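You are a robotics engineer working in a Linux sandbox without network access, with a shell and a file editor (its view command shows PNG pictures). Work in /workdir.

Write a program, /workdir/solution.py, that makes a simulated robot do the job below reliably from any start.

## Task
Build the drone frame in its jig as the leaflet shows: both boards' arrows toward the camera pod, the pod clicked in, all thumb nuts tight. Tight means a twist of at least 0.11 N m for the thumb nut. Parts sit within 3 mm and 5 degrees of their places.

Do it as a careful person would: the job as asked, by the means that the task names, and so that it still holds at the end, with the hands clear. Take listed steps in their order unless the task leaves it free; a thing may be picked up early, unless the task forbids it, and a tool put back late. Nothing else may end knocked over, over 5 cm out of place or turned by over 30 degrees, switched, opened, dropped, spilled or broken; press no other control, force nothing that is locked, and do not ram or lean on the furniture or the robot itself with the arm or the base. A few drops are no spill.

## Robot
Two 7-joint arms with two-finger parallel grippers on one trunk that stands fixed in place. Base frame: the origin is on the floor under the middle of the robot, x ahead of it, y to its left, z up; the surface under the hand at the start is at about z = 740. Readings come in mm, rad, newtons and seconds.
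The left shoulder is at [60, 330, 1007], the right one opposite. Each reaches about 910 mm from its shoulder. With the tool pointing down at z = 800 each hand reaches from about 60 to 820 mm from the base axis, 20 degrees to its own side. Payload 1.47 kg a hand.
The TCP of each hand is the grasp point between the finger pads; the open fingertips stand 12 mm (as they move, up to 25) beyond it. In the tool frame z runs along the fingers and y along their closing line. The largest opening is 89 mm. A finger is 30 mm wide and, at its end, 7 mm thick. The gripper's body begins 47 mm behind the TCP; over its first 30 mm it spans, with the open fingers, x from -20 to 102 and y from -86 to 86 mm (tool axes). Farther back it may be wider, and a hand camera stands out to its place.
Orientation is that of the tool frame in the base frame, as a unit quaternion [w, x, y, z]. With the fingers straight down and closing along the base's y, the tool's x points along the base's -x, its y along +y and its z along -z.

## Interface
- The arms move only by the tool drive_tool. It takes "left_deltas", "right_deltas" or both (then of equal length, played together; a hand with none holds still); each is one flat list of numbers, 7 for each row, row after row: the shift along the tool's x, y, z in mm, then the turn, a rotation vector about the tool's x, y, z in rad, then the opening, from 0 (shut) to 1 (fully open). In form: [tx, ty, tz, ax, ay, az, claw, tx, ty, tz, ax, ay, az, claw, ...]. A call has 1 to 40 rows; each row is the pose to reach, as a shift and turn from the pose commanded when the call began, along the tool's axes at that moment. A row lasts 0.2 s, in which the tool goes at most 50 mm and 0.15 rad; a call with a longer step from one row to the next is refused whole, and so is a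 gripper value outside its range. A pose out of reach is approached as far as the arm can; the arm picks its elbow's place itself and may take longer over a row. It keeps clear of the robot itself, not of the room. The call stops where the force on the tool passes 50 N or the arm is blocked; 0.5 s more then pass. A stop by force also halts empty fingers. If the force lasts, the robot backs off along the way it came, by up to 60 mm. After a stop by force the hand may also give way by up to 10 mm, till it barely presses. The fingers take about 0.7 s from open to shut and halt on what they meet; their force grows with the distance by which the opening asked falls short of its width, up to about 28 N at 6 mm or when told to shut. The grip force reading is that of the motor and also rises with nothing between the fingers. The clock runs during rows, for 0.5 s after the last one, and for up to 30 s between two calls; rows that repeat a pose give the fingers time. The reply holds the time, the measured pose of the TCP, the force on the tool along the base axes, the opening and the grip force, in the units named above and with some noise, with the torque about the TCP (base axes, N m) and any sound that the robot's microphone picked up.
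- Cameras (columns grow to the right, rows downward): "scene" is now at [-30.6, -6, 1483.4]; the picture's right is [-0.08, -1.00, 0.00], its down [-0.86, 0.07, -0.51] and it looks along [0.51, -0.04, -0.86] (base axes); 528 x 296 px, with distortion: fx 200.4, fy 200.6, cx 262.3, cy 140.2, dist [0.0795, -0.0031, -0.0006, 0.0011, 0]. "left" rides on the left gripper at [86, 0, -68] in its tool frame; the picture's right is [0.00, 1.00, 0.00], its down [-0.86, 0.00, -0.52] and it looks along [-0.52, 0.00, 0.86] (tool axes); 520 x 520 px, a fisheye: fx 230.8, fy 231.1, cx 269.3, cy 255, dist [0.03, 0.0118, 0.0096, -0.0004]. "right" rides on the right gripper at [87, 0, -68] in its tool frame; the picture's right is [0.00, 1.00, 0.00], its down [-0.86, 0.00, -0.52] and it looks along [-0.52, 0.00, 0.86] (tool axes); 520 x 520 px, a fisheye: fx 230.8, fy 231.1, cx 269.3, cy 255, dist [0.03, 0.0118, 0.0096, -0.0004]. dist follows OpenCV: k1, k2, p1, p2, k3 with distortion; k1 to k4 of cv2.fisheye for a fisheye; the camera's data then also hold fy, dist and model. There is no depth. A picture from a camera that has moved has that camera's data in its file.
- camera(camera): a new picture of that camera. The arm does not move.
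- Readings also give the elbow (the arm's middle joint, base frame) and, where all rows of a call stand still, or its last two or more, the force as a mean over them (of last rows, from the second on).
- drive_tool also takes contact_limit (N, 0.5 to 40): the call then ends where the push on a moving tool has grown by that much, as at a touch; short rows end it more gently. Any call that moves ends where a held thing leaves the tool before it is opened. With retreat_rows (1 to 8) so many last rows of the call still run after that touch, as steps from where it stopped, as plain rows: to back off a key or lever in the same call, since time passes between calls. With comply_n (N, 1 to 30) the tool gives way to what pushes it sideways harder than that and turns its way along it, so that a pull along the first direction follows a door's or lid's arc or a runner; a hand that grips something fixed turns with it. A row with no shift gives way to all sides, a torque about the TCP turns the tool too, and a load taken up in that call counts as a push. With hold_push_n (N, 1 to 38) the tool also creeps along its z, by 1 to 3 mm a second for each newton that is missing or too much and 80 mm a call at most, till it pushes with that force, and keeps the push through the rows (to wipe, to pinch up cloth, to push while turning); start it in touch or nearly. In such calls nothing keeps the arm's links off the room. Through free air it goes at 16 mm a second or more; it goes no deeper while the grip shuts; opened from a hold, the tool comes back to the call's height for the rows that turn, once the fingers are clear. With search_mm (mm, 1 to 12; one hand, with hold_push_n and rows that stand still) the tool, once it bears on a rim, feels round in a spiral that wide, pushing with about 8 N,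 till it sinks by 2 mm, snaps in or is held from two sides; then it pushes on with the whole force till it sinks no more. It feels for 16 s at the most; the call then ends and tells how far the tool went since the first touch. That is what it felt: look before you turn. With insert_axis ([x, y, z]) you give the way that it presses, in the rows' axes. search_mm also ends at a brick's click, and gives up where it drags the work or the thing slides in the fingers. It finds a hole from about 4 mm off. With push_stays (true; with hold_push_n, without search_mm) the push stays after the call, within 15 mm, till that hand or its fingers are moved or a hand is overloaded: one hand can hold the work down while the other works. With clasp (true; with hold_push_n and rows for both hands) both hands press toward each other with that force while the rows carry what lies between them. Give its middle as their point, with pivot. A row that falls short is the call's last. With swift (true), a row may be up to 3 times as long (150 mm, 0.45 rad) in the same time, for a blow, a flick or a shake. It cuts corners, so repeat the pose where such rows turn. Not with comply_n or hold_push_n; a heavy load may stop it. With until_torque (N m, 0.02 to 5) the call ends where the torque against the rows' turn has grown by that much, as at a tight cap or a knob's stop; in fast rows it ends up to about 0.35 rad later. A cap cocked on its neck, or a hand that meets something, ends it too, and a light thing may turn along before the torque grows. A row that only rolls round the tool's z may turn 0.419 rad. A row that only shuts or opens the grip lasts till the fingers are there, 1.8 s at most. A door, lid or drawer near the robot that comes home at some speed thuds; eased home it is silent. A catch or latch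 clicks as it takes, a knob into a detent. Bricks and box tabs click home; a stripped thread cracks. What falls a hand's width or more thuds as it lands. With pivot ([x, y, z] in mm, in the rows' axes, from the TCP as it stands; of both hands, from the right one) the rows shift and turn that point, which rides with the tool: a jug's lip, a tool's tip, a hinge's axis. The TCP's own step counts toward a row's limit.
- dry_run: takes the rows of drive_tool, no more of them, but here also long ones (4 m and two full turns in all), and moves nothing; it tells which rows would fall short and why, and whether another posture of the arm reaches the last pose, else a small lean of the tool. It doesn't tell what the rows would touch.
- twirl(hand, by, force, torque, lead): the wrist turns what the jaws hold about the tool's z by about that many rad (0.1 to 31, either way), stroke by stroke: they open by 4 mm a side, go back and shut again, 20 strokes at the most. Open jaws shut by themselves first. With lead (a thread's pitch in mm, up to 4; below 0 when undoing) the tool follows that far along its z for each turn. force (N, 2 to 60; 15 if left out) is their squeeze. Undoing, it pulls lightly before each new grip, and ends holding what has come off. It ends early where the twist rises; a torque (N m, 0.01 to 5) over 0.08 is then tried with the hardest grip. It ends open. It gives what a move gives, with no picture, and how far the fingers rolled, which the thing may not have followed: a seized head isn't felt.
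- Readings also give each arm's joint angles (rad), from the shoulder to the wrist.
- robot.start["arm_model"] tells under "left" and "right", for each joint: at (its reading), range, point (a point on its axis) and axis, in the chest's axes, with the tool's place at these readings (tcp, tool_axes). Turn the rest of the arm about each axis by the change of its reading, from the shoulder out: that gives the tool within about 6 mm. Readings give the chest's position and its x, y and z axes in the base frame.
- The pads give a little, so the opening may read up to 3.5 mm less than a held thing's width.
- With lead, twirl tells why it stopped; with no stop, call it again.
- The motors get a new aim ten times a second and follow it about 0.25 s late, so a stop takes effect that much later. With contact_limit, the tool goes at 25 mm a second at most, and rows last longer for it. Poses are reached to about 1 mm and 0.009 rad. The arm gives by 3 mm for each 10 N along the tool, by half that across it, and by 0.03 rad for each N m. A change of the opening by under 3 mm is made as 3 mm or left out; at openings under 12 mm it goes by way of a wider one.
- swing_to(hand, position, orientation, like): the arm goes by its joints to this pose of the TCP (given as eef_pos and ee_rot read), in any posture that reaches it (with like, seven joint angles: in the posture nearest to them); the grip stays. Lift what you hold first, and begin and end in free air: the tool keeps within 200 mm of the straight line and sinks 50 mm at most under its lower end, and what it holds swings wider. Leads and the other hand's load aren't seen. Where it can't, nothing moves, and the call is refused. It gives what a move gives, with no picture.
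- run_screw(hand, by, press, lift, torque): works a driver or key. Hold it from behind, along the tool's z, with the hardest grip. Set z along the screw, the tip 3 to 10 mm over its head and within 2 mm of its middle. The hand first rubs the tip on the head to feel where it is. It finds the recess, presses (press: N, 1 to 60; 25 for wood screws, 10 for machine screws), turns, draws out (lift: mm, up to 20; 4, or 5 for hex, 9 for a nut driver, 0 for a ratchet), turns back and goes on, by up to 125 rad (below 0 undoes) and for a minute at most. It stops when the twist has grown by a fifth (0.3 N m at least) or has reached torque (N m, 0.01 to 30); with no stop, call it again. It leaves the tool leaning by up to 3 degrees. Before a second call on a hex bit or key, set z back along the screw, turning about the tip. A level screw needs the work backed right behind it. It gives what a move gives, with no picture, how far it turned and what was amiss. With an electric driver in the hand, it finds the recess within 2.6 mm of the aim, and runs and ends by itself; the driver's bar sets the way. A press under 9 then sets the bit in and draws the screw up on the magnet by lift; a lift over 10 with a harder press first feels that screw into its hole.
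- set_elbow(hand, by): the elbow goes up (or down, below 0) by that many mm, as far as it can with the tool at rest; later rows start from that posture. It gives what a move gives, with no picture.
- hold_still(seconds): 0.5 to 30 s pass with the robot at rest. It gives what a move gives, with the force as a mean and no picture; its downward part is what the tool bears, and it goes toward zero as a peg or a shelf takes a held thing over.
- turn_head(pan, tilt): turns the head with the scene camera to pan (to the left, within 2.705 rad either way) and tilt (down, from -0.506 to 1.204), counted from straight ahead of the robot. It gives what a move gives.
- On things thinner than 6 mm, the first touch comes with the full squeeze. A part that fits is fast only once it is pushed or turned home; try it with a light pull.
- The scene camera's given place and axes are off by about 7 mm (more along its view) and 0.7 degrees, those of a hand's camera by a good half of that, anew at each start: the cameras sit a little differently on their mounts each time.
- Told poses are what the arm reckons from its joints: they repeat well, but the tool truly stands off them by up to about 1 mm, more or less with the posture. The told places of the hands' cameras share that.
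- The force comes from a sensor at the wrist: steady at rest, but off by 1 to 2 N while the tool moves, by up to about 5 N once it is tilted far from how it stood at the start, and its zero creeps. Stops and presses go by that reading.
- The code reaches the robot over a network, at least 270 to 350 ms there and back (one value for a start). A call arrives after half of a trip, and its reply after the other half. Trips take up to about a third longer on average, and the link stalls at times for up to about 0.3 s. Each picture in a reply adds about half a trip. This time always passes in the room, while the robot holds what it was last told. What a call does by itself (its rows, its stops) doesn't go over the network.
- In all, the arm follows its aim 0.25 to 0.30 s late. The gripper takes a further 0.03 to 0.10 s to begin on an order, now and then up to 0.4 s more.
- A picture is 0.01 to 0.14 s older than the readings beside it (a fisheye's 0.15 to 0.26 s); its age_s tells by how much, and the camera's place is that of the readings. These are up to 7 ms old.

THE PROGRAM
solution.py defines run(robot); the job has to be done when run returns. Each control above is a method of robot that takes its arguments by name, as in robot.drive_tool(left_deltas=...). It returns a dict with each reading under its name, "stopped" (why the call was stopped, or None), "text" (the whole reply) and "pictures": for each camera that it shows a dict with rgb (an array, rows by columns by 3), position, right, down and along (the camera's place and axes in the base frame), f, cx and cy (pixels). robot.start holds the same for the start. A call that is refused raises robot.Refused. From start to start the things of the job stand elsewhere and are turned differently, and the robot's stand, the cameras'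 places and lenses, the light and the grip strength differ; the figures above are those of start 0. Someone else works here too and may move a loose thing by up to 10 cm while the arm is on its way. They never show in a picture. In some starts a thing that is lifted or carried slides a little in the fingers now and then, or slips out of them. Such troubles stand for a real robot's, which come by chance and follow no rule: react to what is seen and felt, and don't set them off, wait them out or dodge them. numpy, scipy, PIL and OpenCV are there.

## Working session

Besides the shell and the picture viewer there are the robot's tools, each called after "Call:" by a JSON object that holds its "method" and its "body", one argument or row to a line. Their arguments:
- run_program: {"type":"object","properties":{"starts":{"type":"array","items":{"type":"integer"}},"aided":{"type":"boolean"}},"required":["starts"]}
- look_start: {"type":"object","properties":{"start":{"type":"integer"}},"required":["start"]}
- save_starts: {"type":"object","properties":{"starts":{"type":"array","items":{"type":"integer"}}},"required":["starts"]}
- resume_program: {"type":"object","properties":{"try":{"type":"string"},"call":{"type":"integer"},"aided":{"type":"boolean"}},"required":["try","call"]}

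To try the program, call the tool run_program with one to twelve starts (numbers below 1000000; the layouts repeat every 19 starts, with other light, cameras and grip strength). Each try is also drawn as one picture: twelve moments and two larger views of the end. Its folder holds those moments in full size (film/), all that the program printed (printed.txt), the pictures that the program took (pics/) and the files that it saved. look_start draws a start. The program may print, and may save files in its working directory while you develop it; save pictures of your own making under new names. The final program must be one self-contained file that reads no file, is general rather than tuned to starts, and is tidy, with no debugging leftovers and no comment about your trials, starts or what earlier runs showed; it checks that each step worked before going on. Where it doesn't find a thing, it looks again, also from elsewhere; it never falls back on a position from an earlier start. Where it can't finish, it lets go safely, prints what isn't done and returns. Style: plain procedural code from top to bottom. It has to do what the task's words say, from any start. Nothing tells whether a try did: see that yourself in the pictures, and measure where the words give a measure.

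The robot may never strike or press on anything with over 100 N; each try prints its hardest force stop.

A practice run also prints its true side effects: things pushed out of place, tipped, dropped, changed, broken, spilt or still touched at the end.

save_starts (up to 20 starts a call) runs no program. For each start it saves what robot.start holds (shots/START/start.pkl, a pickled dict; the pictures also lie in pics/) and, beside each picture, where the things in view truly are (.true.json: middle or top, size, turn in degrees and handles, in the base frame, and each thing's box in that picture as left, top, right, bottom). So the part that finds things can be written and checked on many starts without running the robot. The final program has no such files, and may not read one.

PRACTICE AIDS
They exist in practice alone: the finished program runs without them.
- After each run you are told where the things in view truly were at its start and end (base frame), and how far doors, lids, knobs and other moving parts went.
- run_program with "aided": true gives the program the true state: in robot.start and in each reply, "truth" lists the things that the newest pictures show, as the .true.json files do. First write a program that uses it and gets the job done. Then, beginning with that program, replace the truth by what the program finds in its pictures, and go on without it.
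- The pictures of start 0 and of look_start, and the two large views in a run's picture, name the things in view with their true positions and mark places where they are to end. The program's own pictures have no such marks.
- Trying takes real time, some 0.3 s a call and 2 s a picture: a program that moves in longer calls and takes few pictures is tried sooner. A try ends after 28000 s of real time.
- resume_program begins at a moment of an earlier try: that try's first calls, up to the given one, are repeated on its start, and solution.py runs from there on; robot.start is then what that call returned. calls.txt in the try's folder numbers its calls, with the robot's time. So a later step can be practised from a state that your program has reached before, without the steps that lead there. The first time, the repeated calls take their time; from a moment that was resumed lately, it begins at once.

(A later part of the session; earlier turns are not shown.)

```bash
cd /workdir && cat dev/s5_jig.py dev/s6_parts.py
```

```text
# ---------------------------------------------------------------- the jig, and the cameras' mounts

# Colours as hue from, hue to (degrees), least saturation, least brightness.
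COLOURS = {"blue": (200, 232, 0.42, 70), "orange": (18, 35, 0.5, 70), "red": (350, 22, 0.17, 90),
           "purple": (250, 300, 0.27, 50), "yellow": (35, 66, 0.33, 80)}


def coloured(rgb, colour):
    low, high, saturation, brightness = COLOURS[colour]
    hsv = cv2.cvtColor(cv2.GaussianBlur(np.maximum(rgb, 0), (0, 0), 0.8), cv2.COLOR_RGB2HSV)
    return ((hsv[..., 0] - low) % 360 < (high - low) % 360) & (hsv[..., 1] > saturation) & (hsv[..., 2] > brightness)


def blobs(view, colour, z, least, most):
    """Patches of a colour whose area on the level z is between least and most: their pixels and middles."""
    count, labels = cv2.connectedComponents(coloured(view["rgb"], colour).astype(np.uint8))
    found = []
    for number, window in enumerate(ndimage.find_objects(labels), 1):
        pixels = np.argwhere(labels[window] == number)[:, ::-1] + [window[1].start, window[0].start]
        middle, right, below = on_level(view, pixels.mean(0) + [[0, 0], [1, 0], [0, 1]], z)
        area = len(pixels) * np.linalg.norm(np.cross(right - middle, below - middle))
        if least < area < most and len(pixels) > 5 and apart(middle, view["eye"][:3, 3]) < 1.6 * (view["eye"][2, 3] - z):
            found.append({"pixels": pixels, "middle": middle, "area": area})
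    return found


def jig_in(view):
    """The jig's rough pose from its four blue pads and the orange clips for the pod, or None."""
    z = TABLE + 13
    pads = np.array([blob["middle"] for blob in blobs(view, "blue", z, 450, 1700)]).reshape(-1, 3)
    corners = at_height(polar(135.0, DIAGONALS), 0)
    for first in pads:
        for second in pads:
            pose = frame((first + second) / 2, np.arctan2(*(first - second)[1::-1]) - DIAGONALS[0])
            gaps = np.linalg.norm(carry(pose, corners)[:, None] - pads, axis=2).min(1)
            if np.sort(gaps)[2] < 16 and max(gaps[0], gaps[2]) < 16:
                colours, places = top_view(view, pose[:3, 3], 240, 1.0)
                clips = carry(inverse(pose), places[coloured(colours, "orange")])
                votes = [np.sum(np.linalg.norm(clips[:, :2] - polar(80.0, k * np.pi / 2), axis=1) < 40) for k in range(4)]
                if max(votes) > 40:
                    return pose @ frame(yaw=np.argmax(votes) * np.pi / 2)
    return None


def find_jig():
    start = STATE["robot"].start
    for hand in HANDS:
        if hand in start["pictures"]:
            jig = jig_in(make_view(start["pictures"][hand], hand, start[hand + "_eef_pos"], start[hand + "_gripper_width"]))
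            if jig is not None:
                return jig
    for hand, x, y in (("left", 450, 50), ("left", 600, 150), ("right", 450, -150), ("right", 600, -100)):
        use(hand)
        fly(hand, wound(hand, (x, y, TABLE + 270), 0.7), OPEN)
        jig = jig_in(look(hand))
        if jig is not None:
            return jig
    raise GiveUp("the jig was not found")


def nearest_place(hand, place, limit):
    """The place, drawn toward the shoulder as far as needed to lie within limit of it."""
    shoulder, place = STATE[hand]["shoulder"], np.array(place, float)
    place[:2] = shoulder[:2] + (place[:2] - shoulder[:2]) * min(1.0, limit / apart(place, shoulder))
    return place


def calibrate(hand, views):
    """Finds how the camera sits on its mount, and the jig, from views of the jig's pads. True if they agree."""
    jig, values = STATE["jig"], np.zeros(12)

    def remounted(values):
        return [dict(view, eye=view["tool"] @ MOUNT @ twist(values[:6])) for view in views]

    def residuals(values):
        pose = jig @ twist(values[6:])
        return np.concatenate([weighted_misfit(view, found, pose) for view, found in zip(remounted(values), edges)])

    for reach in (14, 10, 7, 4, 2.5, 1.5):
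        edges = [find_edges(view, SHAPES["jig"], jig @ twist(values[6:]), reach) for view in remounted(values)]
        values = robust_solve(residuals, values, [5, 5, 6, 0.008, 0.008, 0.008, 15, 15, 5, 0, 0, 0.1], 0.5 * reach)
    jig = jig @ twist(values[6:])
    share, count = agreement(remounted(values), SHAPES["jig"], jig)
    note('calibrate', hand, values[:3], values[3:6] * 1e3, pp(jig), share, count)  # dev
    if share < 0.7 or count < 80 * len(views):
        return False
    STATE[hand]["mount"], STATE["jig"] = MOUNT @ twist(values[:6]), jig
    for view in views:
        view["eye"] = view["tool"] @ STATE[hand]["mount"]
    return True


def study_jig(hand):
    """Looks at the jig from all round and calibrates the hand's camera on it."""
    stands = [(40, 0, 150), (115, 16, 135), (180, -20, 150), (245, 0, 115), (320, 14, 160)]
    views = []
    for attempt in range(2):
        for turn, pitch, height in stands[::-1] if turn_now(hand) > np.pi else stands:
            place = nearest_place(hand, STATE["jig"][:3, 3] + [-15, SIDE[hand] * 25, height + 25 * attempt], 620)
            if fly(hand, wound(hand, place, turn * DEG, pitch * DEG), OPEN):
                views.append(look(hand))
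        if len(views) > 3 and calibrate(hand, views):
            return views
    raise GiveUp("the %s camera could not be calibrated on the jig" % hand)


# ---------------------------------------------------------------- finding the parts

def spots(views, colour, z, least, most):
    """The places of patches of a colour that lie about the height z, each from all the views that show it."""
    lines = [(number, view["eye"][:3, 3], unit(blob["middle"] - view["eye"][:3, 3]))
             for number, view in enumerate(views) for blob in blobs(view, colour, z, least, most)]
    lines.sort(key=lambda line: line[2][2])

    def meeting(group):
        across = [np.eye(3) - np.outer(way, way) for _, _, way in group]
        normal = sum(across) + np.diag([0, 0, 0.01])
        return np.linalg.solve(normal, sum(a @ line[1] for a, line in zip(across, group)) + [0, 0, 0.01 * z])

    def miss(line, place):
        return np.linalg.norm(np.cross(place - line[1], line[2]))

    places = []
    while lines:
        group, rest = lines[:1], []
        for line in lines[1:]:
            place = meeting(group + [line])
            fits = abs(place[2] - z) < 22 and all(miss(other, place) < 1.5 + 0.07 * np.sqrt(most) for other in group + [line])
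            (group if fits and all(line[0] != other[0] for other in group) else rest).append(line)
        places.append(meeting(group))
        lines = rest
    return places


def matches(view, kind, z, turns):
    """The poses at which a flat part on the level z fits the edges of one view best."""
    scale, eye = 1.5, view["eye"][:3, 3]
    point, _, out, tone = shape_edges(SHAPES[kind], np.array([0, 0, 1000.0]))
    chosen = np.linspace(0, len(point) - 1, 70).astype(int)
    centre = eye + 0.35 * (eye[2] - z) * view["eye"][:3, 2]
    colours, places = top_view(view, (centre[0], centre[1], z + point[:, 2].mean()), 2.2 * (eye[2] - z) + 100, scale)
    seen = cv2.erode(in_sight(view, places).astype(np.float32), np.ones((5, 5)))
    answers = {}
    for name in set(tone):
        down, right = np.gradient(cv2.GaussianBlur(colours @ np.float32(TONES[name][0]), (0, 0), 0.8))
        strength = np.hypot(down, right) + 1e-6
        for k in range(16):
            along = -(right * np.cos(k * np.pi / 8) + down * np.sin(k * np.pi / 8)) / strength
            answer = np.maximum(np.abs(along) if name == "any" else along, 0) ** 6 * strength / (strength + 3) * seen
            answers[name, k] = np.pad(cv2.GaussianBlur(answer.astype(np.float32), (0, 0), 0.8), 60)
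    size, yaws, scores = len(seen), np.arange(0, 2 * np.pi / turns - 0.01, 5 * DEG), []
    for yaw in yaws:
        offsets = np.round(turned(point[chosen, :2], yaw) / scale).astype(int) + 60
        ways = np.round((np.arctan2(out[chosen, 1], out[chosen, 0]) + yaw) * 8 / np.pi).astype(int) % 16
        scores.append(sum(answers[name, k][y:y + size, x:x + size] for name, k, (x, y) in zip(tone[chosen], ways, offsets)))
    best, poses = np.max(scores, 0), []
    for _ in range(3):
        row, column = np.unravel_index(best.argmax(), best.shape)
        poses.append((best[row, column] / 70, frame((*places[row, column, :2], z), yaws[np.argmax([s[row, column] for s in scores])])))
        best[max(0, row - 20):row + 20, max(0, column - 20):column + 20] = 0
    return poses


def best_views(views, place, size, count=4):
    """The views that show the surroundings of a place best."""
    ring = place + at_height(circle(size, count=8), 0)
    costs = [np.linalg.norm(view["eye"][:3, 3] - place) + apart(view["eye"][:3, 3], place) + 500 * np.mean(~in_sight(view, ring))
             for view in views]
    return [views[i] for i in np.argsort(costs)[:count] if costs[i] < min(min(costs) + 220, 640)]


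def arm_guesses(views, motor):
    """For an arm with this motor and each of several tilts: the pose that puts its beam on the darkest stripe."""
    stripes = np.array([[x - 113.43, y, -15] for x in np.arange(-2, 92, 8) for y in (-3, 3, -14, 14)])
    greys = [cv2.GaussianBlur(view["rgb"].mean(2), (0, 0), 1) for view in views]
    guesses = []
    for roll, pitch in ((0, 0), (0, -6), (0, 6), (0, -12), (0, -20), (0, 12), (-22, 0), (22, 0)):
        poses = [frame(motor, yaw) @ twist([0, 0, 0, roll * DEG, pitch * DEG, 0]) for yaw in np.arange(0, 360, 2) * DEG]
        points, scores = np.array([carry(pose, stripes) for pose in poses]), 0
        for view, grey in zip(views, greys):
            values = sample(grey, project(view, points)).reshape(len(poses), -1, 4)
            contrast = np.clip(values[..., 2:].min(2) - values[..., :2].max(2), -10, 40)
            scores = scores + np.sum(contrast * in_sight(view, points).reshape(values.shape).all(2), 1)
        guesses.append(poses[scores.argmax()] @ frame((-113.43, 0, -19)))
    return [guess for guess in guesses if guess[2, 3] > TABLE - 10]


def middle_of(kind, pose):
    return carry(pose, KIT[kind]["middle"])


def alike(kind, pose):
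    """The poses in which a part lies just as it does in this one."""
    return [pose @ frame(yaw=2 * np.pi * k / KIT[kind]["turns"]) for k in range(KIT[kind]["turns"])]


def on_table(place):
    x, y, z = place - STATE["jig"][:3, 3]
    return -228 < x < (250 if abs(y) < 260 else 340) and abs(y) < 640 and -25 < z < 45


def on_frame(kind, place):
    """Whether a part of this kind at place would be a piece of the frame that is being built."""
    x, y, _ = carry(inverse(STATE["jig"]), place)
    if "plate" in kind:
        return np.hypot(x, y) < 60
    return any(apart((x, y), middle_of(kind, seat)) < 15 for other, seat in STATE["mounted"] if other == kind)


def rough_poses(kind, views):
    """For each thing in the views that might be a part of this kind: the poses that are worth a fit."""
    if kind == "motor arm":
        motors = [motor for motor in spots(views, "red", TABLE + 28, 420, 1400) if on_table(motor)]
        return [arm_guesses(best_views(views, motor, 25), motor) for motor in motors if best_views(views, motor, 25)]
    if kind == "camera pod":
        return [[frame(place - [0, 0, 16], yaw) for yaw in np.arange(12) * np.pi / 6]
                for place in spots(views, "orange", TABLE + 20, 700, 4200)]
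    if kind == "spacer":
        return [[frame(place - [0, 0, 14])] for place in spots(views, "purple", TABLE + 16, 60, 520)]
    if kind == "thumb nut":
        return [[frame(place - [0, 0, 6])] for place in spots(views, "yellow", TABLE + 8, 70, 450)]
    found = [match for view in views for match in matches(view, kind, TABLE + 11, 4 if kind == "middle plate" else 1)]
    found = [pose for score, pose in sorted(found, key=lambda match: -match[0]) if score > 0.25 and not on_frame(kind, pose[:3, 3])]
    turns = (0, 1, 2, 3) if "controller" in kind else (0,)
    return [[pose @ frame(yaw=turn * np.pi / 2) for turn in turns] for pose in found[:8]]


def refine(kind, guess, views):
    """The pose near guess that fits the best of the views, and how well it does: from 0 to 1, or -1 out of sight."""
    views = best_views(views, middle_of(kind, guess), KIT[kind]["size"])
    if not views:
        return guess, -1.0
    pose = fit(views, SHAPES[kind], guess, KIT[kind]["doubt"])
    share, count = agreement(views, SHAPES[kind], pose)
    return pose, share * min(1.0, count / (3.0 * KIT[kind]["size"]))


def levelled(kind, pose, views):
    """The pose fitted anew without those tilts that are too slight to be told from level."""
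    axes = frame(middle_of(kind, pose), yaw_of(pose))
    lean = untwist(inverse(axes) @ pose)[3:5]
    tilted = np.abs(lean) > np.array(KIT[kind]["slight"]) * DEG
    guess = axes @ twist(np.r_[0, 0, 0, lean * tilted, 0]) @ frame(np.negative(KIT[kind]["middle"]))
    doubt = KIT[kind]["doubt"] * np.r_[1, 1, 1, tilted, 1]
    return fit(best_views(views, axes[:3, 3], KIT[kind]["size"]) or views, SHAPES[kind], guess, doubt, (2.5, 1.5))


def sightings(kind, views):
    """The poses of the loose parts of a kind that the views show, the surest first."""
    found, parts = [], []
    for guesses in rough_poses(kind, views):
        guesses = [pose for pose in guesses if on_table(middle_of(kind, pose)) and not on_frame(kind, middle_of(kind, pose))]
        if guesses and all(apart(middle_of(kind, guesses[0]), middle_of(kind, pose)) > 6 or share < 0.7 for pose, share in found):
            found.append(max((refine(kind, guess, views) for guess in guesses), key=lambda result: result[1]))
    for pose, share in sorted(found, key=lambda result: -result[1]):
        if share < KIT[kind]["sure"] or any(apart(middle_of(kind, pose), middle_of(kind, other)) < 9 for other in parts):
            continue
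        if kind != "middle plate" or all(refine("top plate", pose @ frame(yaw=a - np.pi / 4), views)[1] < 0.8 for a in DIAGONALS):
            parts.append(levelled(kind, pose, views))
    return parts


def missing(kind):
    """How many parts of a kind are not on the frame yet."""
    return len(KIT[kind]["seats"]) - sum(other == kind for other, _ in STATE["mounted"])


def pixels_apart(view, first, second):
    return np.linalg.norm(project(view, first) - project(view, second), axis=-1).max()


def update(kind, views):
    """Brings the list of the loose parts of a kind up to date with new views; a single one only tells of changes."""
    fresh, confirmed, unseen = sightings(kind, views) if missing(kind) else [], [], []
    for pose in STATE["loose"][kind]:
        middle, single = middle_of(kind, pose), len(views) == 1
        others = [other for other in fresh if apart(middle, middle_of(kind, other)) > 9
                  and not (single and pixels_apart(views[0], middle, middle_of(kind, other)) < 9)]
        now, share = refine(kind, pose, views)
        if single and share > KIT[kind]["sure"] and pixels_apart(views[0], carry(pose, CLOUDS[kind]), carry(now, CLOUDS[kind])) < 5:
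            confirmed.append(pose)
            fresh = others
        elif len(others) == len(fresh) and not 0 <= share < 0.45:
            unseen.append(pose)
    STATE["loose"][kind] = (confirmed + fresh + unseen)[:missing(kind) + (len(KIT[kind]["seats"]) > 1)]


def survey(hand, attempt):
    """Looks over the hand's own side of the table, from other places at each attempt."""
    use(hand)
    turn, views = np.clip(turn_now(hand), 0.6, 2 * np.pi - 0.6), []
    for x, y in ((200, 200), (150, 360), (0, 330), (-110, 250))[::-1 if attempt % 2 else 1] + ((0, 40),) * (attempt > 0):
        place = STATE["jig"][:3, 3] + [x - 35 * attempt, SIDE[hand] * (y + (0, -70, 110)[attempt % 3]), 165]
        if fly(hand, wound(hand, nearest_place(hand, place, 670), turn), OPEN):
            views.append(look(hand))
    for kind in KIT:
        if attempt == 0 or KIT[kind]["tall"] or len(STATE["loose"][kind]) < missing(kind):
            update(kind, views)
    note('survey', hand, {k[:8]: [pp(p) for p in v] for k, v in STATE['loose'].items() if v})  # dev
```

```bash
cd /workdir && cat dev/s7_plan.py dev/log.py dev/mkexp.sh dev/nt.sh
```

```text
# ---------------------------------------------------------------- planning a grasp

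NEVER = 1000.0                  # the cost of what cannot be done
RIM = TABLE + 15                # no tray, rack or peg stands higher


def cloud_of(kind):
    """Points over a part's surface, in its own frame."""
    points = [line["point"][::3] for line in SHAPES[kind]["rims"]]
    for corners, _ in SHAPES[kind]["solids"]:
        points += [corners[::2]] if len(corners) > 40 else [corners, (corners[:, None] + corners[::5]).reshape(-1, 3) / 2]
    return np.vstack(points + [[[113.43, 0, 38]]] * (kind == "motor arm"))


CLOUDS = {kind: cloud_of(kind) for kind in KIT}
BOLTS = np.array([(*polar(radius, a), z) for a in DIAGONALS for radius, top in ((OUTER, 51), (INNER, 31)) for z in range(top, 0, -10)])


def loose_points(but):
    """Points on all the loose parts but the one at the pose given."""
    return np.vstack([np.zeros((1, 3))] + [carry(pose, CLOUDS[kind]) for kind in KIT for pose in STATE["loose"][kind] if pose is not but])


def obstacles(but=None):
    built = np.vstack([BOLTS] + [carry(seat, CLOUDS[kind]) for kind, seat in STATE["mounted"]])
    return np.vstack([loose_points(but), carry(STATE["frame"], built)])


def pose_cost(hand, tool, widths, points):
    """What speaks against a pose of the tool with its jaws round a part: reach, the wrist's stops, things in the way."""
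    if not within_reach(hand, raised(tool)):
        return NEVER
    boxes = np.vstack([gripper_boxes(widths[1]), gripper_boxes(widths[0])[[1, 4]], [((46, -30, -200), (106, 30, -52))]])
    near = carry(inverse(tool), points[np.abs(points - tool[:3, 3]).max(1) < 125])[:, None]
    beyond = np.maximum(boxes[:, 0] - near, near - boxes[:, 1]) + 2
    gap = np.linalg.norm(np.maximum(0, beyond), axis=2).min(initial=99.0) - 2
    body = np.array([(-20, 86, -47), (46, 86, -47), (106, 25, -55), (16, widths[1] / 2 + 42, -15)])
    body = carry(tool, np.vstack([body, body * [1, -1, 1]])) - STATE["jig"][:3, 3]
    leaflet = np.max((body[:, 0] - 230 - 0.45 * body[:, 2]) * (np.abs(body[:, 1]) < 270))
    crossing_over = max(0.0, -SIDE[hand] * tool[1, 3] - 70) / 40
    return (NEVER * (gap < -1.9) + 10 * max(0.0, -gap) + 0.6 * max(0.0, 6 - gap) + 0.5 * max(0.0, leaflet) + (tilt_of(tool) / 0.3) ** 2
            + max(0.0, stretch(hand, tool) - 680) / 20 + 4 * max(0.0, abs(turn_of(hand, tool) - np.pi) - 2.7) + crossing_over ** 2)


def lowest_tip(tool, width):
    return carry(tool, [(x, y, tip_depth(width)) for x in (-15, 15) for y in (-width / 2 - 7, width / 2 + 7)])[:, 2].min()


def floor_under(part, place):
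    """The height of the table, a tray or the jig's plate under a part at place, whichever it may lie on."""
    jig = STATE["jig"]
    if np.abs(carry(inverse(jig), place)[:2]).max() < 120:
        return jig[2, 3] - 2.5
    underside = carry(part, carry(inverse(part), place) * [1, 1, 0])[2]
    return jig[2, 3] - (12.5 if underside < jig[2, 3] - 9.5 else 7.0)


def grasp_pose(part, grip):
    """The tool's pose for a grip, raised as far as the fingertips need to clear the floor, or the rims if they can."""
    tips, width = grip["tips"], grip["widths"][0]
    tool = part @ tool_at((grip["x"], 0, tips[0] + 10 * abs(grip["lean"])), grip["yaw"], grip["lean"]) @ frame((0, 0, -tip_depth(width)))
    floor = RIM if tips[1] > 16 else floor_under(part, carry(tool, (0, 0, 24)))
    return shifted(tool, (0, 0, max(0.0, floor + 0.7 - lowest_tip(tool, width))))


def tip_height(tool, part, grip):
    """How far above a part's underside the fingertips end where they hold it."""
    reach = 13 if grip["tips"][1] < 4 else 0
    return carry(inverse(part) @ tool, [(x, 0, tip_depth(grip["widths"][0])) for x in (-reach, reach)])[:, 2].min()


def clutter_map(view, kind, part):
    """How sharply the picture changes at each pixel, without the part's own edges."""
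    slopes = np.gradient(cv2.GaussianBlur(view["rgb"], (0, 0), 1.0), axis=(0, 1))
    clutter = np.clip(np.hypot(*slopes).max(2) - 2.0, 0, 6).astype(np.float32)
    for pixel in project(view, carry(part, shape_edges(SHAPES[kind], carry(inverse(part), view["eye"][:3, 3]))[0])):
        cv2.circle(clutter, tuple(np.round(pixel).astype(int).tolist()), 4, 0, -1)
    return clutter


def clutter_cost(tool, widths, maps):
    """How many edges, of rims and the like, the pictures show where the fingertips come down and shut."""
    if not maps or lowest_tip(tool, widths[0]) > RIM:
        return 0.0
    xs, ys = np.meshgrid(np.arange(-17, 18, 2.0), np.arange(widths[0] / 2 + 2, widths[1] / 2 + 10, 1.5))
    points = carry(tool, np.stack([np.r_[xs, xs], np.r_[ys, -ys], np.full((2 * len(xs), 18), tip_depth(widths[0]))], -1))
    points[..., 2] = RIM - 3
    return 5 * np.mean([sample(clutter, project(view, points)).mean() for view, clutter in maps])


def grasps(kind, part, points, views=()):
    """All ways to take a loose part that lies among these points, the cheapest first."""
    maps, found = [(view, clutter_map(view, kind, part)) for view in views], []
    for hand in HANDS:
        for grip in GRIPS[kind]:
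            ways = []
            for pose in alike(kind, part):
                tool = grasp_pose(pose, grip)
                cost = grip["cost"] + pose_cost(hand, tool, grip["widths"], points) + 0.7 * STATE[hand]["parked"]
                if cost < NEVER:
                    cost += clutter_cost(tool, grip["widths"], maps) + 0.1 * abs(turn_of(hand, tool) - turn_now(hand))
                    cost += 3 * max(0.0, tip_height(tool, pose, grip) - grip["tips"][1] + 1) + (tool[2, 1] / 0.08) ** 2
                    cost += 5 * sum(apart(tool[:3, 3], other[:3, 3]) < 6 and abs(tool[:3, 1] @ other[:3, 1]) > 0.95
                                    for other in STATE["failed"])
                    ways.append({"kind": kind, "hand": hand, "grip": grip, "part": pose, "tool": tool, "cost": cost,
                                 "held": inverse(tool) @ pose})
            found += sorted(ways, key=lambda way: way["cost"])[:1]
    return sorted(found, key=lambda way: way["cost"])


def release_pose(plan, target):
    """The tool's pose with the held part at target, or as much above it as the fingertips need."""
    tool = target @ inverse(plan["held"])
    floor = target[2, 3] if plan["seat"] is None else STATE["frame"][2, 3] + KIT[plan["kind"]]["floor"]
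    return shifted(tool, (0, 0, max(0.0, floor + 0.7 - lowest_tip(tool, plan["grip"]["widths"][0]))))


def cheapest(ways, target, seat, points):
    """The plan made of the way to take a part that brings it to target most easily, or None."""
    best = None
    for way in ways:
        if (best is None or way["cost"] < best["cost"]) and (seat is None or way["grip"]["firm"]):
            for pose in alike(way["kind"], target):
                plan = dict(way, seat=seat, target=inverse(STATE["frame"]) @ pose)
                plan["cost"] += pose_cost(way["hand"], release_pose(plan, pose), way["grip"]["widths"], points)
                if plan["cost"] < (best["cost"] if best else NEVER):
                    best = plan
    return best


def blocked(kind, target, part):
    """Whether another loose part lies where this one would come down."""
    points = loose_points(part)
    points = points[np.abs(points - middle_of(kind, target)).max(1) < 100]
    return bool(len(points)) and np.linalg.norm(carry(target, CLOUDS[kind])[:, None, :2] - points[:, :2], axis=2).min() < 5


def resting_places(kind, part):
    """Free poses that both hands reach, to put a part down at: on the jig's plate or on the table before it."""
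    small = KIT[kind]["size"] < 30
    places = [(-86, 0, -2.5)] * small + [(-172, 0, -12.5), (-172, 45, -12.5), (-172, -45, -12.5)] + [(86, 0, -2.5)] * small
    yaws = (0,) if KIT[kind]["turns"] > 1 else (0, 45, 90, 135, 180, 225, 270, 315) if small else (75, 90, 105, 255, 270, 285)
    poses = [frame(STATE["jig"][:3, 3] + place, yaw * DEG) @ frame(np.multiply(KIT[kind]["middle"], (-1, -1, 0)))
             for place in places for yaw in yaws]
    return [pose for pose in poses if not blocked(kind, pose, part)][:len(yaws) + 1]


def plan_for(kind, part, seat, views=()):
    """How to bring a loose part to a seat: at once, or by way of a resting place if that is much easier. Or None."""
    points, target = obstacles(part), STATE["frame"] @ seat
    ways = grasps(kind, part, points, views)
    if not ways or blocked(kind, target, part):
        return None
    best = cheapest(ways, target, seat, points)
    for place in resting_places(kind, part):
        if best is None or best["cost"] > ways[0]["cost"] + 8:
            first, second = cheapest(ways, place, None, points), cheapest(grasps(kind, place, points), target, seat, points)
            if first and second and (best is None or first["cost"] + second["cost"] + 8 < best["cost"]):
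                best = dict(first, cost=first["cost"] + second["cost"] + 8)
    return best


def next_task(kind):
    """The plan, loose part and free seat to do next: the hardest seat, with the part that suits it best. Or None."""
    tasks = []
    for seat in KIT[kind]["seats"]:
        if not any(seat is taken for _, taken in STATE["mounted"]):
            options = [(plan_for(kind, part, seat), part, seat) for part in STATE["loose"][kind]]
            tasks += sorted([task for task in options if task[0]], key=lambda task: task[0]["cost"])[:1]
    return max(tasks, key=lambda task: task[0]["cost"], default=None)


import pickle as _pickle, time as _time
np.set_printoptions(precision=2, suppress=True, linewidth=200)
_LOG = []
_NOTES = open('notes.txt', 'w')
class _Logged:
    def __init__(self, robot):
        self._r = robot; self.start = robot.start; self.Refused = robot.Refused; self.n = 0
    def __getattr__(self, name):
        def f(**kw):
            import sys
            fr = sys._getframe(1); stack = []
            while fr is not None and len(stack) < 9:
                stack.append(fr.f_code.co_name); fr = fr.f_back
            t0 = _time.time()
            try:
                r = getattr(self._r, name)(**kw)
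            except self._r.Refused as e:
                _LOG.append(dict(name=name, kw=kw, refused=str(e), stack=stack)); raise
            self.n += 1
            e = dict(name=name, kw=kw, stack=stack, n=self.n, real=_time.time() - t0, wall=_time.time(), reply={k: v for k, v in r.items() if k != 'pictures'})
            if name == 'camera':
                h = kw['camera']; p = dict(r['pictures'][h])
                p['png'] = cv2.imencode('.png', np.ascontiguousarray(p.pop('rgb')), [cv2.IMWRITE_PNG_COMPRESSION, 1])[1]
                e['picture'] = p
                if h in STATE:
                    e['place'] = tool_pose(h)[:3, 3]; e['width'] = width_of(h); e['mount'] = STATE[h]['mount'].copy()
                    e['jig'] = STATE.get('jig')
            _LOG.append(e)
            return r
        return f
def note(*a):
    r = STATE.get('robot')
    def f(x):
        if isinstance(x, tuple): return '(' + ' '.join(str(f(y)) for y in x) + ')'
        return np.round(x, 2) if isinstance(x, (float, np.floating, np.ndarray)) else x
    print('[%s %.0fs]' % (getattr(r, 'n', '?'), STATE['reading'].get('t', 0)), *[f(x) for x in a], file=_NOTES, flush=True)
def keep(**kw):
    _LOG.append(dict(name='keep', n=STATE['robot'].n, **kw))
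def pp(T):
    return '(%.1f %.1f %.1f | %.1f t%.1f)' % (*T[:3, 3], np.degrees(yaw_of(T)), np.degrees(tilt_of(T)))
_run = run
def run(robot):
    t = _time.time()
    try:
        _run(_Logged(robot))
    finally:
        _pickle.dump(_LOG, open('log.pkl', 'wb'))
        print('real %.0f s, began %s' % (_time.time() - t, _time.strftime('%H:%M:%S', _time.gmtime(t))))
cd /workdir; cat dev/s[0-9]_*.py > dev/body.py; cat dev/body.py dev/exp.py dev/log.py > solution.py; cat dev/body.py dev/offline.py > dev/lib.py
#!/bin/sh
# usage: nt.sh run from_call to_call
awk -v a=${2:-0} -v b=${3:-99999} '{n=substr($1,2)+0} n>=a && n<=b' /workdir/runs/$1/notes.txt | sed -E 's/^\[([0-9]+) [0-9]+s\]/\1/; s/ +/ /g; s/\[ /[/g; s/ \]/]/g; s/-0\.([ ]|\])/0\1/g; s/([0-9]\.[0-9])[0-9]([ ]|\])/\1\2/g' | grep -v "survey\|calibrate" | cut -c1-${4:-170}
```

```bash
cd /workdir && cat dev/s8_work.py dev/s9_run.py
```

```text
# ---------------------------------------------------------------- taking a part and putting it on

HOVER = 36.0                    # how far over a grasp the hand looks at the part once more


def viewpoint(hand, tool, attempt):
    """A pose at the travelling height that shows what lies under the tool's pose, another for each attempt."""
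    shifts = [(-60, 0, 0), (-30, 50, 0), (-30, -50, 0), (0, 45, 0), (0, -45, 0), (50, 0, 0), (0, 0, 0)]
    poses = [raised(tool @ frame(shift)) for shift in shifts[attempt % 3:] + shifts]
    return next((pose for pose in poses if within_reach(hand, pose)), raised(tool))


def rise(hand, opening=None):
    """Lifts the hand to the travelling height, slowly at first. True if nothing stopped it."""
    start = STATE[hand]["aim"]
    clear = shifted(start, (0, 0, 16))
    return drive(hand, line(start, clear, 8) + line(clear, raised(clear), 25), opening)


def touch_down(hand, goal, force, step=5.0):
    """Lowers the hand to goal or onto what is in the way. Returns how far short it ends."""
    go(hand, goal, step=step, rest=1, contact_limit=force)
    return tool_pose(hand)[2, 3] - goal[2, 3]


def holds(plan):
    return abs(width_of(plan["hand"]) - plan["grip"]["widths"][0]) < 3.0


def forget(kind, part):
    STATE["loose"][kind] = [pose for pose in STATE["loose"][kind] if pose is not part]


def approach(plan, part, seat, attempt):
    """Looks at a part from above. Returns a new plan by what is there now, with the view and the part, or None."""
    kind = plan["kind"]
    for _ in range(2):
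        hand, middle = plan["hand"], middle_of(kind, part)
        use(hand)
        fly(hand, viewpoint(hand, plan["tool"], attempt), OPEN)
        view = look(hand)
        for other in KIT:
            if other == kind or KIT[other]["tall"]:
                update(other, [view])
        near = [pose for pose in STATE["loose"][kind] if apart(middle_of(kind, pose), middle) < 15]
        if not any(pose is part for pose in near): note('changed', kind, pp(part), '->', [pp(p) for p in near or STATE["loose"][kind]])  # dev
        if not near:
            return None
        part = min(near, key=lambda pose: apart(middle_of(kind, pose), middle))
        plan = plan_for(kind, part, seat, [view])
        if plan is None or plan["hand"] == hand:
            break
    return plan and dict(plan, view=view, loose=part)


def take(plan):
    """Grasps the part as planned and lifts it. True if the hand holds it."""
    kind, hand, grip, part = plan["kind"], plan["hand"], plan["grip"], plan["loose"]
    width, opening, _ = grip["widths"]
    use(hand)
    note('take', kind, hand, pp(plan['part']), 'x', grip['x'], 'yaw', round(grip['yaw'] / DEG), 'lean', round(grip['lean'] / DEG), 'cost', plan['cost'], 'rest' * (plan['seat'] is None))  # dev
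    if not fly(hand, shifted(plan["tool"], (0, 0, HOVER)), opening):
        STATE["failed"].append(plan["tool"])
        note('  no hover')  # dev
        return False
    views = [plan["view"], look(hand)]
    pose = levelled(kind, refine(kind, plan["part"], views)[0], views)
    share, count = agreement(views[1:], SHAPES[kind], pose)
    note('  seen', pp(pose), share, count, agreement(views[:1], SHAPES[kind], pose)[0])  # dev
    keep(what='seen', kind=kind, pose=pose, plan={k: v for k, v in plan.items() if k != 'view'})  # dev
    if share < KIT[kind]["sure"] - 0.1 or apart(middle_of(kind, pose), middle_of(kind, part)) > 10:
        return False
    tool = grasp_pose(pose, grip)
    go(hand, shifted(tool, (0, 0, HOVER - 6)), step=10)
    feel = 2.5 * (tip_height(tool, pose, grip) > grip["tips"][0] + 0.2 and grip["tips"][1] < 4)
    growth = max(0.0, tip_depth(width) - tip_depth(opening))
    touch_down(hand, shifted(tool, (0, 0, -feel - growth * (feel > 0))), 5)
    if feel or STATE["reading"]["stopped"] or force_on(hand)[2] > 2.5:
        tool = shifted(tool, (0, 0, tool_pose(hand)[2, 3] - tool[2, 3] + growth + 0.2))
        note('  touched, tips', tip_height(tool, pose, grip), force_on(hand), 'feel', feel)  # dev
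        if tip_height(tool, pose, grip) > grip["tips"][1] + feel / 2:
            STATE["failed"].append(tool)
            return False
        go(hand, tool)
    go(hand, tool, width - 8 if width > 22 else 0.0)
    note('  shut', width_of(hand), force_on(hand), 'tips', tip_height(tool_pose(hand), pose, grip))  # dev
    if not holds(plan):
        STATE["failed"].append(tool)
        go(hand, tool, opening)
        return False
    centred = tool @ frame((inverse(tool) @ tool_pose(hand))[:3, 3] * [1, 0, 1])
    plan["held"] = plan["taken"] = inverse(centred) @ pose
    forget(kind, part)
    STATE["held"] = plan
    return rise(hand, 0.0) and holds(plan)


def find_held(plan, view):
    """Finds how the part lies in the fingers, where it may have slid or swung. True if the picture shows it."""
    kind, tips = plan["kind"], view["tool"] @ frame((0, 0, 20))
    spread = np.array([0.7, 0.4, 2.5, 0.04 if kind == "motor arm" else 0.005, 0.015, 0.01 * (KIT[kind]["turns"] < 24)])

    def tried(x, z, swing, doubt, reaches):
        guess = tips @ twist([x, 0, z, 0, swing * DEG, 0]) @ inverse(tips) @ view["tool"] @ plan["taken"]
        pose = fit([view], SHAPES[kind], guess, doubt, reaches, tips)
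        share, count = agreement([view], SHAPES[kind], pose)
        return pose, share * min(1.0, count / 20) - 0.002 * (abs(x) + z + abs(swing))

    pose, share = tried(0, 0, 0, spread, (4, 2.5, 1.5))
    if share < 0.72:
        slips = [tried(x, z, swing, spread * [5, 1, 1.5, 1, 6, 1], (6, 4, 2.5, 1.5))
                 for x in (0, -7, 7) for z in (0, 5, 10) for swing in (0, -6, 6, -13, 13, -22, 22, -33, 33)]
        pose, share = max([(pose, share + 0.08)] + slips, key=lambda result: result[1])
    note('  in hand', untwist(inverse(tips) @ pose @ inverse(plan['taken']) @ frame((0, 0, 20))) * [1, 1, 1, 57.3, 57.3, 57.3], share, 'g', STATE['reading'][plan['hand'] + '_grip_force'])  # dev
    if share > 0.5:
        plan["held"] = inverse(view["tool"]) @ pose
    return share > 0.5


def find_frame(views):
    """Finds the bottom plate, which has some play in the jig, by what shows of it and of its bolts."""
    parts, plan = [(kind, STATE["frame"] @ seat) for kind, seat in STATE["mounted"]], STATE["held"]
    views = [covered(view, parts + ([(plan["kind"], view["tool"] @ plan["held"])] if plan else [])) for view in views]
    STATE["frame"] = fit(views, SHAPES["bottom plate"], STATE["frame"], (1.2, 1.2, 0, 0, 0, 0.012), (3, 2, 1.5))
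    note('  frame', untwist(inverse(STATE['jig']) @ STATE['frame'])[[0, 1, 5]] * [1, 1, 57.3], agreement(views, SHAPES['bottom plate'], STATE['frame']))  # dev


def goal_of(plan):
    return release_pose(plan, STATE["frame"] @ plan["target"])


def above_entry(plan):
    """The tool's pose with the held part just clear of what it is to be lowered onto."""
    gap = 14.0 if plan["seat"] is None else KIT[plan["kind"]]["entry"] - plan["seat"][2, 3]
    return shifted(STATE["frame"] @ plan["target"] @ inverse(plan["held"]), (0, 0, gap + 6))


def feasible(plan):
    return pose_cost(plan["hand"], goal_of(plan), plan["grip"]["widths"], obstacles()) < 40


def redirect(plan, seat):
    """Plans anew for the part as it lies in the fingers: to the seat if one is given and it can be done, else to rest."""
    points, kind = obstacles(), plan["kind"]
    best = None if seat is None else cheapest([dict(plan, cost=0.0)], STATE["frame"] @ seat, seat, points)
    for held in (plan["held"], plan["taken"]):
        if best is None or best["cost"] > 40:
            rests = [cheapest([dict(plan, cost=0.0, held=held)], place, None, points) for place in resting_places(kind, None)]
            best = min(filter(None, rests), key=lambda rest: rest["cost"], default=None)
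    plan.update(best or dict(seat=None, held=plan["taken"], target=inverse(STATE["frame"]) @ plan["part"]))
    note('  redirected', 'rest' * (plan['seat'] is None), pp(goal_of(plan)))  # dev


def press_down(hand, force, rows=4, **options):
    drive(hand, [STATE[hand]["aim"]] * rows, hold_push_n=force, insert_axis=(-STATE[hand]["aim"][2, :3]).tolist(), **options)


def line_up(plan):
    """Carries the held part to just above its target, checking how it lies in the fingers. True if it is there."""
    hand = plan["hand"]
    for over in (raised(goal_of(plan)), None, None):
        if not fly(hand, above_entry(plan) if over is None else over) or not holds(plan):
            return False
        view = look(hand)
        seen = holds(plan) and find_held(plan, view)
        if over is not None:
            find_frame([view])
        if plan["seat"] is None:
            return holds(plan) and (feasible(plan) or not seen) and fly(hand, above_entry(plan))
        if not seen or not feasible(plan):
            return False
        if np.linalg.norm(untwist(inverse(STATE[hand]["aim"]) @ above_entry(plan)) * [1, 1, 1, 50, 50, 50]) < 3:
            break
    keep(what='put', plan={k: v for k, v in plan.items() if k != 'view'}, frame=STATE['frame'], jig=STATE['jig'])  # dev
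    return go(hand, above_entry(plan), step=3)


def click_in(plan):
    """Pushes the pod into its clips. True once it has clicked."""
    hand, goal, STATE["heard"] = plan["hand"], goal_of(plan), ""
    if touch_down(hand, shifted(goal, (0, 0, -3)), 12, 3) > 5.5 and "snap" not in STATE["heard"]:
        press_down(hand, 12, search_mm=3)
        note('  pod search', tool_pose(hand)[:3, 3] - goal[:3, 3], force_on(hand), STATE['heard'], STATE['reading']['stopped'])  # dev
    for force in (18, 26, 34):
        if "snap" not in STATE["heard"]:
            press_down(hand, force, 10)
        note('  pod', force, tool_pose(hand)[:3, 3] - goal[:3, 3], force_on(hand), STATE['heard'])  # dev
    return "snap" in STATE["heard"]


def lower(plan):
    """Lowers the held part onto its target, feeling for the holes if it lands on the bolts' tips. True if it is down."""
    kind, hand, goal = plan["kind"], plan["hand"], goal_of(plan)
    if plan["seat"] is None:
        touch_down(hand, goal, 6, 4)
        return holds(plan)
    if kind == "camera pod":
        return click_in(plan)
    allowed = min(14.0, (above_entry(plan)[2, 3] - 8.5 - goal[2, 3]) / 2)
    short = touch_down(hand, goal, 10, 4)
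    note('  down', tool_pose(hand)[:3, 3] - goal[:3, 3], force_on(hand), 'T' * bool(STATE['reading']['stopped']))  # dev
    if short > allowed and holds(plan):
        press_down(hand, 8, search_mm=3)
        short = tool_pose(hand)[2, 3] - goal[2, 3]
        note('  search', tool_pose(hand)[:3, 3] - goal[:3, 3], force_on(hand), STATE['reading']['stopped'])  # dev
    return holds(plan) and short < allowed


def deliver(plan):
    """Puts the held part on its seat, or else down at rest, and lets it go. False if it is lost on the way."""
    hand = plan["hand"]
    for attempt in range(5):
        if line_up(plan) and lower(plan):
            go(hand, STATE[hand]["aim"], plan["grip"]["widths"][2])
            STATE["held"] = None
            rise(hand)
            return True
        if not holds(plan) or not rise(hand) and not holds(plan):
            return False
        redirect(plan, plan["seat"] if attempt < 2 else None)
    raise GiveUp("the %s could not be put down" % plan["kind"])


def press_home(plan):
    """Presses a board that hangs on its bolts down with the shut fingertips."""
    hand, seat = plan["hand"], STATE["frame"] @ plan["target"]
    tool = tool_at(seat[:3, 3] + [0, 0, 6 + tip_depth(0)], heading_of(goal_of(plan)))
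    if fly(hand, raised(tool), 0.0) and fly(hand, shifted(tool, (0, 0, 30))):
        touch_down(hand, tool, 8, 4)
    rise(hand)


def seated(plan):
    """Checks that the part that was let go lies on its seat, with more looks if the first leaves a doubt."""
    kind, hand, views = plan["kind"], plan["hand"], []
    for attempt in range(3):
        if attempt:
            fly(hand, viewpoint(hand, goal_of(plan), attempt), OPEN)
        views.append(look(hand))
        find_frame(views[-1:])
        target = STATE["frame"] @ plan["target"]
        fits = [fit(views, SHAPES[kind], shifted(target, (0, 0, z)), (0.7, 0.7, 3, 0.01, 0.01, 0.04 * (KIT[kind]["turns"] < 24)))
                for z in (0, 6, 12)]
        shares = [agreement(views, SHAPES[kind], pose)[0] - 0.01 * abs(pose[2, 3] - target[2, 3]) for pose in fits]
        height = fits[np.argmax(shares)][2, 3] - target[2, 3]
        note('  seated', untwist(inverse(target) @ fits[np.argmax(shares)]) * [1, 1, 1, 57.3, 57.3, 57.3], max(shares))  # dev
        if max(shares) > 0.45 and height < 3.5:
            return True
        if attempt == 1 and "controller" in kind and max(shares) > 0.45:
            press_home(plan)
            views = []
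    return max(shares) > 0.25


def mount_one(kind, attempt):
    """One try to bring one part of a kind onto the frame, or at least to a place from where that can be done."""
    task = next_task(kind)
    if task is None:
        for hand in HANDS:
            survey(hand, 1 + attempt)
        return
    plan = approach(*task, attempt)
    if plan is None:
        return
    hand, taken = plan["hand"], take(plan)
    delivered = taken and deliver(plan)
    if delivered and plan["seat"] is None:
        STATE["loose"][kind].append(STATE["frame"] @ plan["target"])
        return
    if delivered:
        STATE["mounted"].append((kind, plan["seat"]))
        if seated(plan):
            return
        STATE["mounted"].pop()
    note('  UNSEATED' if delivered else '  LOST' if STATE['held'] else '  NOT TAKEN', pp(tool_pose(hand)), STATE['reading']['stopped'])  # dev
    lost, STATE["held"] = delivered or STATE["held"], None
    rise(hand)
    if lost:
        fly(hand, viewpoint(hand, STATE[hand]["aim"], 0), OPEN)
        update(kind, [look(hand)])


# ---------------------------------------------------------------- the thumb nuts

STROKE = 5.6                    # the turn of the wrist from near one stop to near the other
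LEAD = 0.7 / (2 * np.pi)        # how far a nut sinks for each rad
NUT_GAP = 24.0                  # the opening at which the jaws turn freely round a nut
NUT_DOWN = 40.0                 # the height of a nut that bears on the top plate


def torque_on(hand):
    return STATE["reading"][hand + "_ft_torque"][2]


def turning_pose(hand, place):
    """The tool's pose round a nut at place, with the wrist wound back for a stroke."""
    height = STATE["frame"][2, 3] + NUT_DOWN + 5.5 + tip_depth(16)
    return wound(hand, (place[0], place[1], height), np.pi + SIDE[hand] * STROKE / 2)


def reach_nut(seat, height):
    """Puts the open jaws round the nut that stands at this height over a seat. Returns the hand and its pose."""
    for attempt in range(4):
        target = STATE["frame"] @ frame((*seat[:2, 3], height))
        hand = min(HANDS, key=lambda hand: apart(STATE[hand]["shoulder"], target[:3, 3]) + 25 * STATE[hand]["parked"])
        use(hand)
        tool = turning_pose(hand, target[:3, 3])
        fly(hand, viewpoint(hand, tool, attempt) if attempt else raised(tool), NUT_GAP)
        view = look(hand)
        nut = fit([view], SHAPES["thumb nut"], target, (1.5, 1.5, 0, 0, 0, 0))
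        note('nut', hand, nut[:3, 3] - target[:3, 3], agreement([view], SHAPES['thumb nut'], nut))  # dev
        if agreement([view], SHAPES["thumb nut"], nut)[0] > 0.5:
            tool = turning_pose(hand, nut[:3, 3])
            if fly(hand, shifted(tool, (0, 0, 14))) and touch_down(hand, tool, 6) < 2:
                return hand, tool
            rise(hand)
    raise GiveUp("a thumb nut could not be reached on its bolt")


def snug_up(hand, room, zero):
    """Turns on in small steps, by room at the most, until the wrist bears the twist of a tight nut. True if it does."""
    twists = [torque_on(hand) - zero]
    for step in range(int(room / 0.12)):
        drive(hand, roll(STATE[hand]["aim"], 0.12))
        twists.append(torque_on(hand) - zero)
        if max(np.convolve(twists, [0.5, 0.5], "valid")) > max(0.14, 0.18 - 0.001 * step):
            note('  tight', np.array(twists), 'zero', zero)  # dev
            return True
    note('  not tight', np.array(twists), 'zero', zero)  # dev
    return False


def turn_nut(seat, height, tight):
    """Turns a nut stroke by stroke until it bears on the plate, or on until it is tight. Returns the angle turned."""
    hand, tool = reach_nut(seat, height)
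    zeros, angle, start = [call("hold_still", seconds=0.5)[hand + "_ft_torque"][2] for _ in range(1 + 4 * tight)], 0.0, turn_now(hand)
    back = []
    for stroke in range(14):
        drive(hand, back + [tool] * 2, [NUT_GAP] * (len(back) + 1) + [0.0])
        if abs(width_of(hand) - 15) > 3:
            raise GiveUp("a thumb nut was lost from its bolt")
        free = drive(hand, roll(tool, STROKE, sink=STROKE * LEAD + (stroke % 8 == 0 and not tight)), until_torque=0.06)
        turned_by = abs(turn_now(hand) - start)
        angle += turned_by
        if not free and (not tight or snug_up(hand, STROKE - turned_by, np.mean(zeros))):
            note('  turned', angle, STATE['reading']['stopped'], STATE['heard'])  # dev
            go(hand, STATE[hand]["aim"], NUT_GAP)
            rise(hand)
            return angle
        back = [STATE[hand]["aim"]] + roll(STATE[hand]["aim"], -abs(turn_now(hand) - start))[:-1]
    raise GiveUp("a thumb nut could not be made tight")


def arm_offset(seat, view):
    """How far the motor of the arm on a seat stands to the side of its place, or None if the view does not show it."""
    pivot = STATE["frame"] @ seat @ frame(((OUTER - INNER) / 2, 0, 0))
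    pose = fit([view], SHAPES["motor arm"], STATE["frame"] @ seat, (0.6, 0.5, 0, 0, 0, 0.05), (8, 6, 4, 2.5, 1.5), pivot)
    share, count = agreement([view], SHAPES["motor arm"], pose)
    return carry(inverse(pivot) @ pose, (113.43, 0, 0))[1] if share > 0.4 and count > 60 else None


def straighten_arm(seat):
    """An arm has play on its bolts: if it stands askew, the jaws shut round its motor where that should be."""
    target, points = STATE["frame"] @ seat, obstacles()
    ways = [(grip["cost"] + pose_cost(hand, grasp_pose(target, grip), grip["widths"], points) + STATE[hand]["parked"], hand, grip)
            for hand in HANDS for grip in GRIPS["motor arm"] if grip["x"] > 100 and abs(np.sin(grip["yaw"])) < 0.01]
    cost, hand, grip = min(ways, key=lambda way: way[0])
    tool, (width, opening, _) = grasp_pose(target, grip), grip["widths"]
    use(hand)
    for _ in range(2):
        if cost >= NEVER or not fly(hand, raised(tool), OPEN):
            return
        offset = arm_offset(seat, look(hand))
        note('arm', hand, round(grip['yaw'] / DEG), round(grip['lean'] / DEG), cost, offset)  # dev
        if offset is not None and abs(offset) < 2:
            return
        if fly(hand, shifted(tool, (0, 0, 32)), opening) and touch_down(hand, tool, 5) < 3:
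            go(hand, tool, width - 4, rest=1)
            note('  shut', width_of(hand), force_on(hand))  # dev
            go(hand, tool, opening)
        rise(hand)


def tighten_nuts():
    """Runs the nuts down, sets the arms straight, and tightens the nuts crosswise."""
    seats = KIT["thumb nut"]["seats"]
    angles = {number: turn_nut(seats[number], seats[number][2, 3], False) for number in (1, 2, 3, 0)}
    for seat in KIT["motor arm"]["seats"]:
        straighten_arm(seat)
    for number in (2, 0, 3, 1):
        height = max(NUT_DOWN, seats[number][2, 3] - angles[number] * LEAD)
        if angles[number] + turn_nut(seats[number], height, True) < 20:
            raise GiveUp("a thumb nut binds before it is down on the plate")


# ---------------------------------------------------------------- the job

def build():
    STATE["jig"] = find_jig()
    for hand in HANDS[::-1]:
        use(hand)
        views = study_jig(hand)
        STATE["frame"] = STATE["jig"]
        find_frame(views)
        survey(hand, 0)
    for kind in KIT:
        attempt = 0
        while missing(kind):
            before = missing(kind)
            mount_one(kind, attempt)
            attempt = attempt + 1 if missing(kind) == before else 0
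            if attempt > 8:
                raise GiveUp("a %s could not be put on" % kind)
    keep(what='built', state={k: v for k, v in STATE.items() if k not in ('robot', 'reading', 'held')})  # dev
    tighten_nuts()


def withdraw():
    """Sets down what a hand still holds where it was taken, and takes both hands clear."""
    plan, STATE["held"] = STATE["held"], None
    if plan and fly(plan["hand"], shifted(plan["tool"], (0, 0, HOVER))):
        touch_down(plan["hand"], plan["tool"], 6)
    for hand in HANDS:
        if not STATE[hand]["parked"]:
            go(hand, STATE[hand]["aim"], max(STATE[hand]["opening"], width_of(hand) + 8))
            rise(hand)
            park(hand)


def run(robot):
    begin(robot)
    try:
        build()
        print("Done: the frame is built and its nuts are tight.")
    except (GiveUp, robot.Refused) as reason:
        print("Not done:", reason)
        print("Not on the frame:", ", ".join("%d %s" % (missing(kind), kind) for kind in KIT if missing(kind)) or "nothing")
    keep(what='end', state={k: v for k, v in STATE.items() if k not in ('robot', 'reading', 'held')})  # dev
    withdraw()
```

```bash
cd /workdir && cat dev/t33.py dev/t29.py dev/lg.py dev/viz.py dev/offline.py; ls -la tmp | head -30; df -h /workdir | tail -1
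```

```text
import lib as L, numpy as np, pickle, time
D=pickle.load(open('/workdir/tmp/held.pkl','rb')); out=[]
L.STATE['reading']={'left_grip_force':0,'right_grip_force':0}
L.note=lambda *a: out.append(a)
for run,n,kind,v,taken in D:
    p=dict(kind=kind,taken=taken,hand=v['hand']); t=time.time(); ok=L.find_held(p,v); d,sh=out[-1][1:3]
    if time.time()-t>0.4 or not ok: print(run,n,kind,d,round(sh,2),'%.1fs'%(time.time()-t))
import lib as L, lg, viz, numpy as np, sys, cv2, glob, pickle
D=[]
for run in sorted(glob.glob('/workdir/runs/019_*')+glob.glob('/workdir/runs/02*')):
    log,views=lg.load(L,run)
    cams=[e for e in log if e['name']=='camera']; seen=None; done=set()
    for e in log:
        if e.get('what')=='seen': seen=e
        if e.get('what')=='put':
            for c in cams:
                if seen['n']<c['n']<=e['n'] and c['n'] not in done:
                    done.add(c['n']); D.append((run[-11:],c['n'],e['plan']['kind'],views[c['n']],e['plan']['taken']))
pickle.dump(D,open('/workdir/tmp/held.pkl','wb')); print(len(D))
import pickle, cv2, numpy as np
np.set_printoptions(precision=2, suppress=True, linewidth=200)
def load(L, run):
    log = pickle.load(open(run + '/log.pkl', 'rb')); views = {}
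    for e in log:
        if e['name'] == 'camera' and 'place' in e:
            h = e['kw']['camera']; p = dict(e['picture']); p['rgb'] = cv2.imdecode(p['png'], 1)
            L.STATE.setdefault(h, {})['mount'] = e['mount']
            views[e['n']] = L.make_view(p, h, e['place'], e['width'])
    return log, views
def pp(T):
    import lib as L
    return '(%.1f %.1f %.1f | %.1f t%.1f)' % (*T[:3, 3], np.degrees(L.yaw_of(T)), np.degrees(L.tilt_of(T)))
import cv2, numpy as np
def draw(L, view, items, crop=None, sc=3, reach=2.0):
    im=np.clip(view['rgb'],0,255).astype(np.uint8)[:,:,::-1]
    allp=[]
    im=cv2.resize(im,None,fx=sc,fy=sc,interpolation=cv2.INTER_CUBIC)
    for kind,pose in items:
        sh=L.SHAPES[kind] if isinstance(kind,str) else kind
        e=L.find_edges(view,sh,pose,reach)
        if not len(e['point']): continue
        p=L.project(view,L.carry(pose,e['point'])); m=np.abs(L.misfit(view,e,pose)); allp.append(p)
        for q,f,mm in zip(p,e['found'],m):
            cv2.circle(im,tuple(np.round((q+0.5)*sc-0.5).astype(int)),1,(0,255,0) if f and mm<0.9 else (0,0,255),-1)
    if crop and allp:
        p=np.vstack(allp); c=(p.min(0)+p.max(0))/2; c=np.clip(c,crop/2,520-crop/2)
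        x,y=((c-crop/2)*sc).astype(int); im=im[y:y+int(crop*sc),x:x+int(crop*sc)]
    return im
def sheet(ims,cols,out,size=None):
    if size: ims=[cv2.resize(i,(size,size),interpolation=cv2.INTER_AREA) for i in ims]
    H=max(i.shape[0] for i in ims); W=max(i.shape[1] for i in ims)
    ims=[np.pad(i,((0,H-i.shape[0]),(0,W-i.shape[1]),(0,0))) for i in ims]
    while len(ims)%cols: ims.append(ims[0]*0)
    cv2.imwrite(out,np.vstack([np.hstack(ims[i:i+cols]) for i in range(0,len(ims),cols)]))

np.set_printoptions(precision=2, suppress=True, linewidth=200)
def note(*a):
    print(*[np.round(x, 2) if isinstance(x, (float, np.floating, np.ndarray)) else x for x in a])
def keep(**kw):
    pass
def pp(T):
    return '(%.1f %.1f %.1f | %.1f t%.1f)' % (*T[:3, 3], np.degrees(yaw_of(T)), np.degrees(tilt_of(T)))
total 729184
drwxr-xr-x 2 agent agent      4096 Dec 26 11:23 .
drwxr-xr-x 8 agent agent      4096 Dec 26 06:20 ..
-rw-r--r-- 1 agent agent   1464839 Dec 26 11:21 a.png
-rw-r--r-- 1 agent agent   2706734 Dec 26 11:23 a_42.png
-rw-r--r-- 1 agent agent   3003869 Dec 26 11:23 a_44.png
-rw-r--r-- 1 agent agent   1696395 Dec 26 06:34 b.png
-rw-r--r-- 1 agent agent 655584679 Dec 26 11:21 held.pkl
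-rw-r--r-- 1 agent agent   2758319 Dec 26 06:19 m1.png
-rw-r--r-- 1 agent agent   1548592 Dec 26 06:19 m2.png
-rw-r--r-- 1 agent agent  77892431 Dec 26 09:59 pods.pkl
/dev/vda        252G  3.4G   78G   5% /
```

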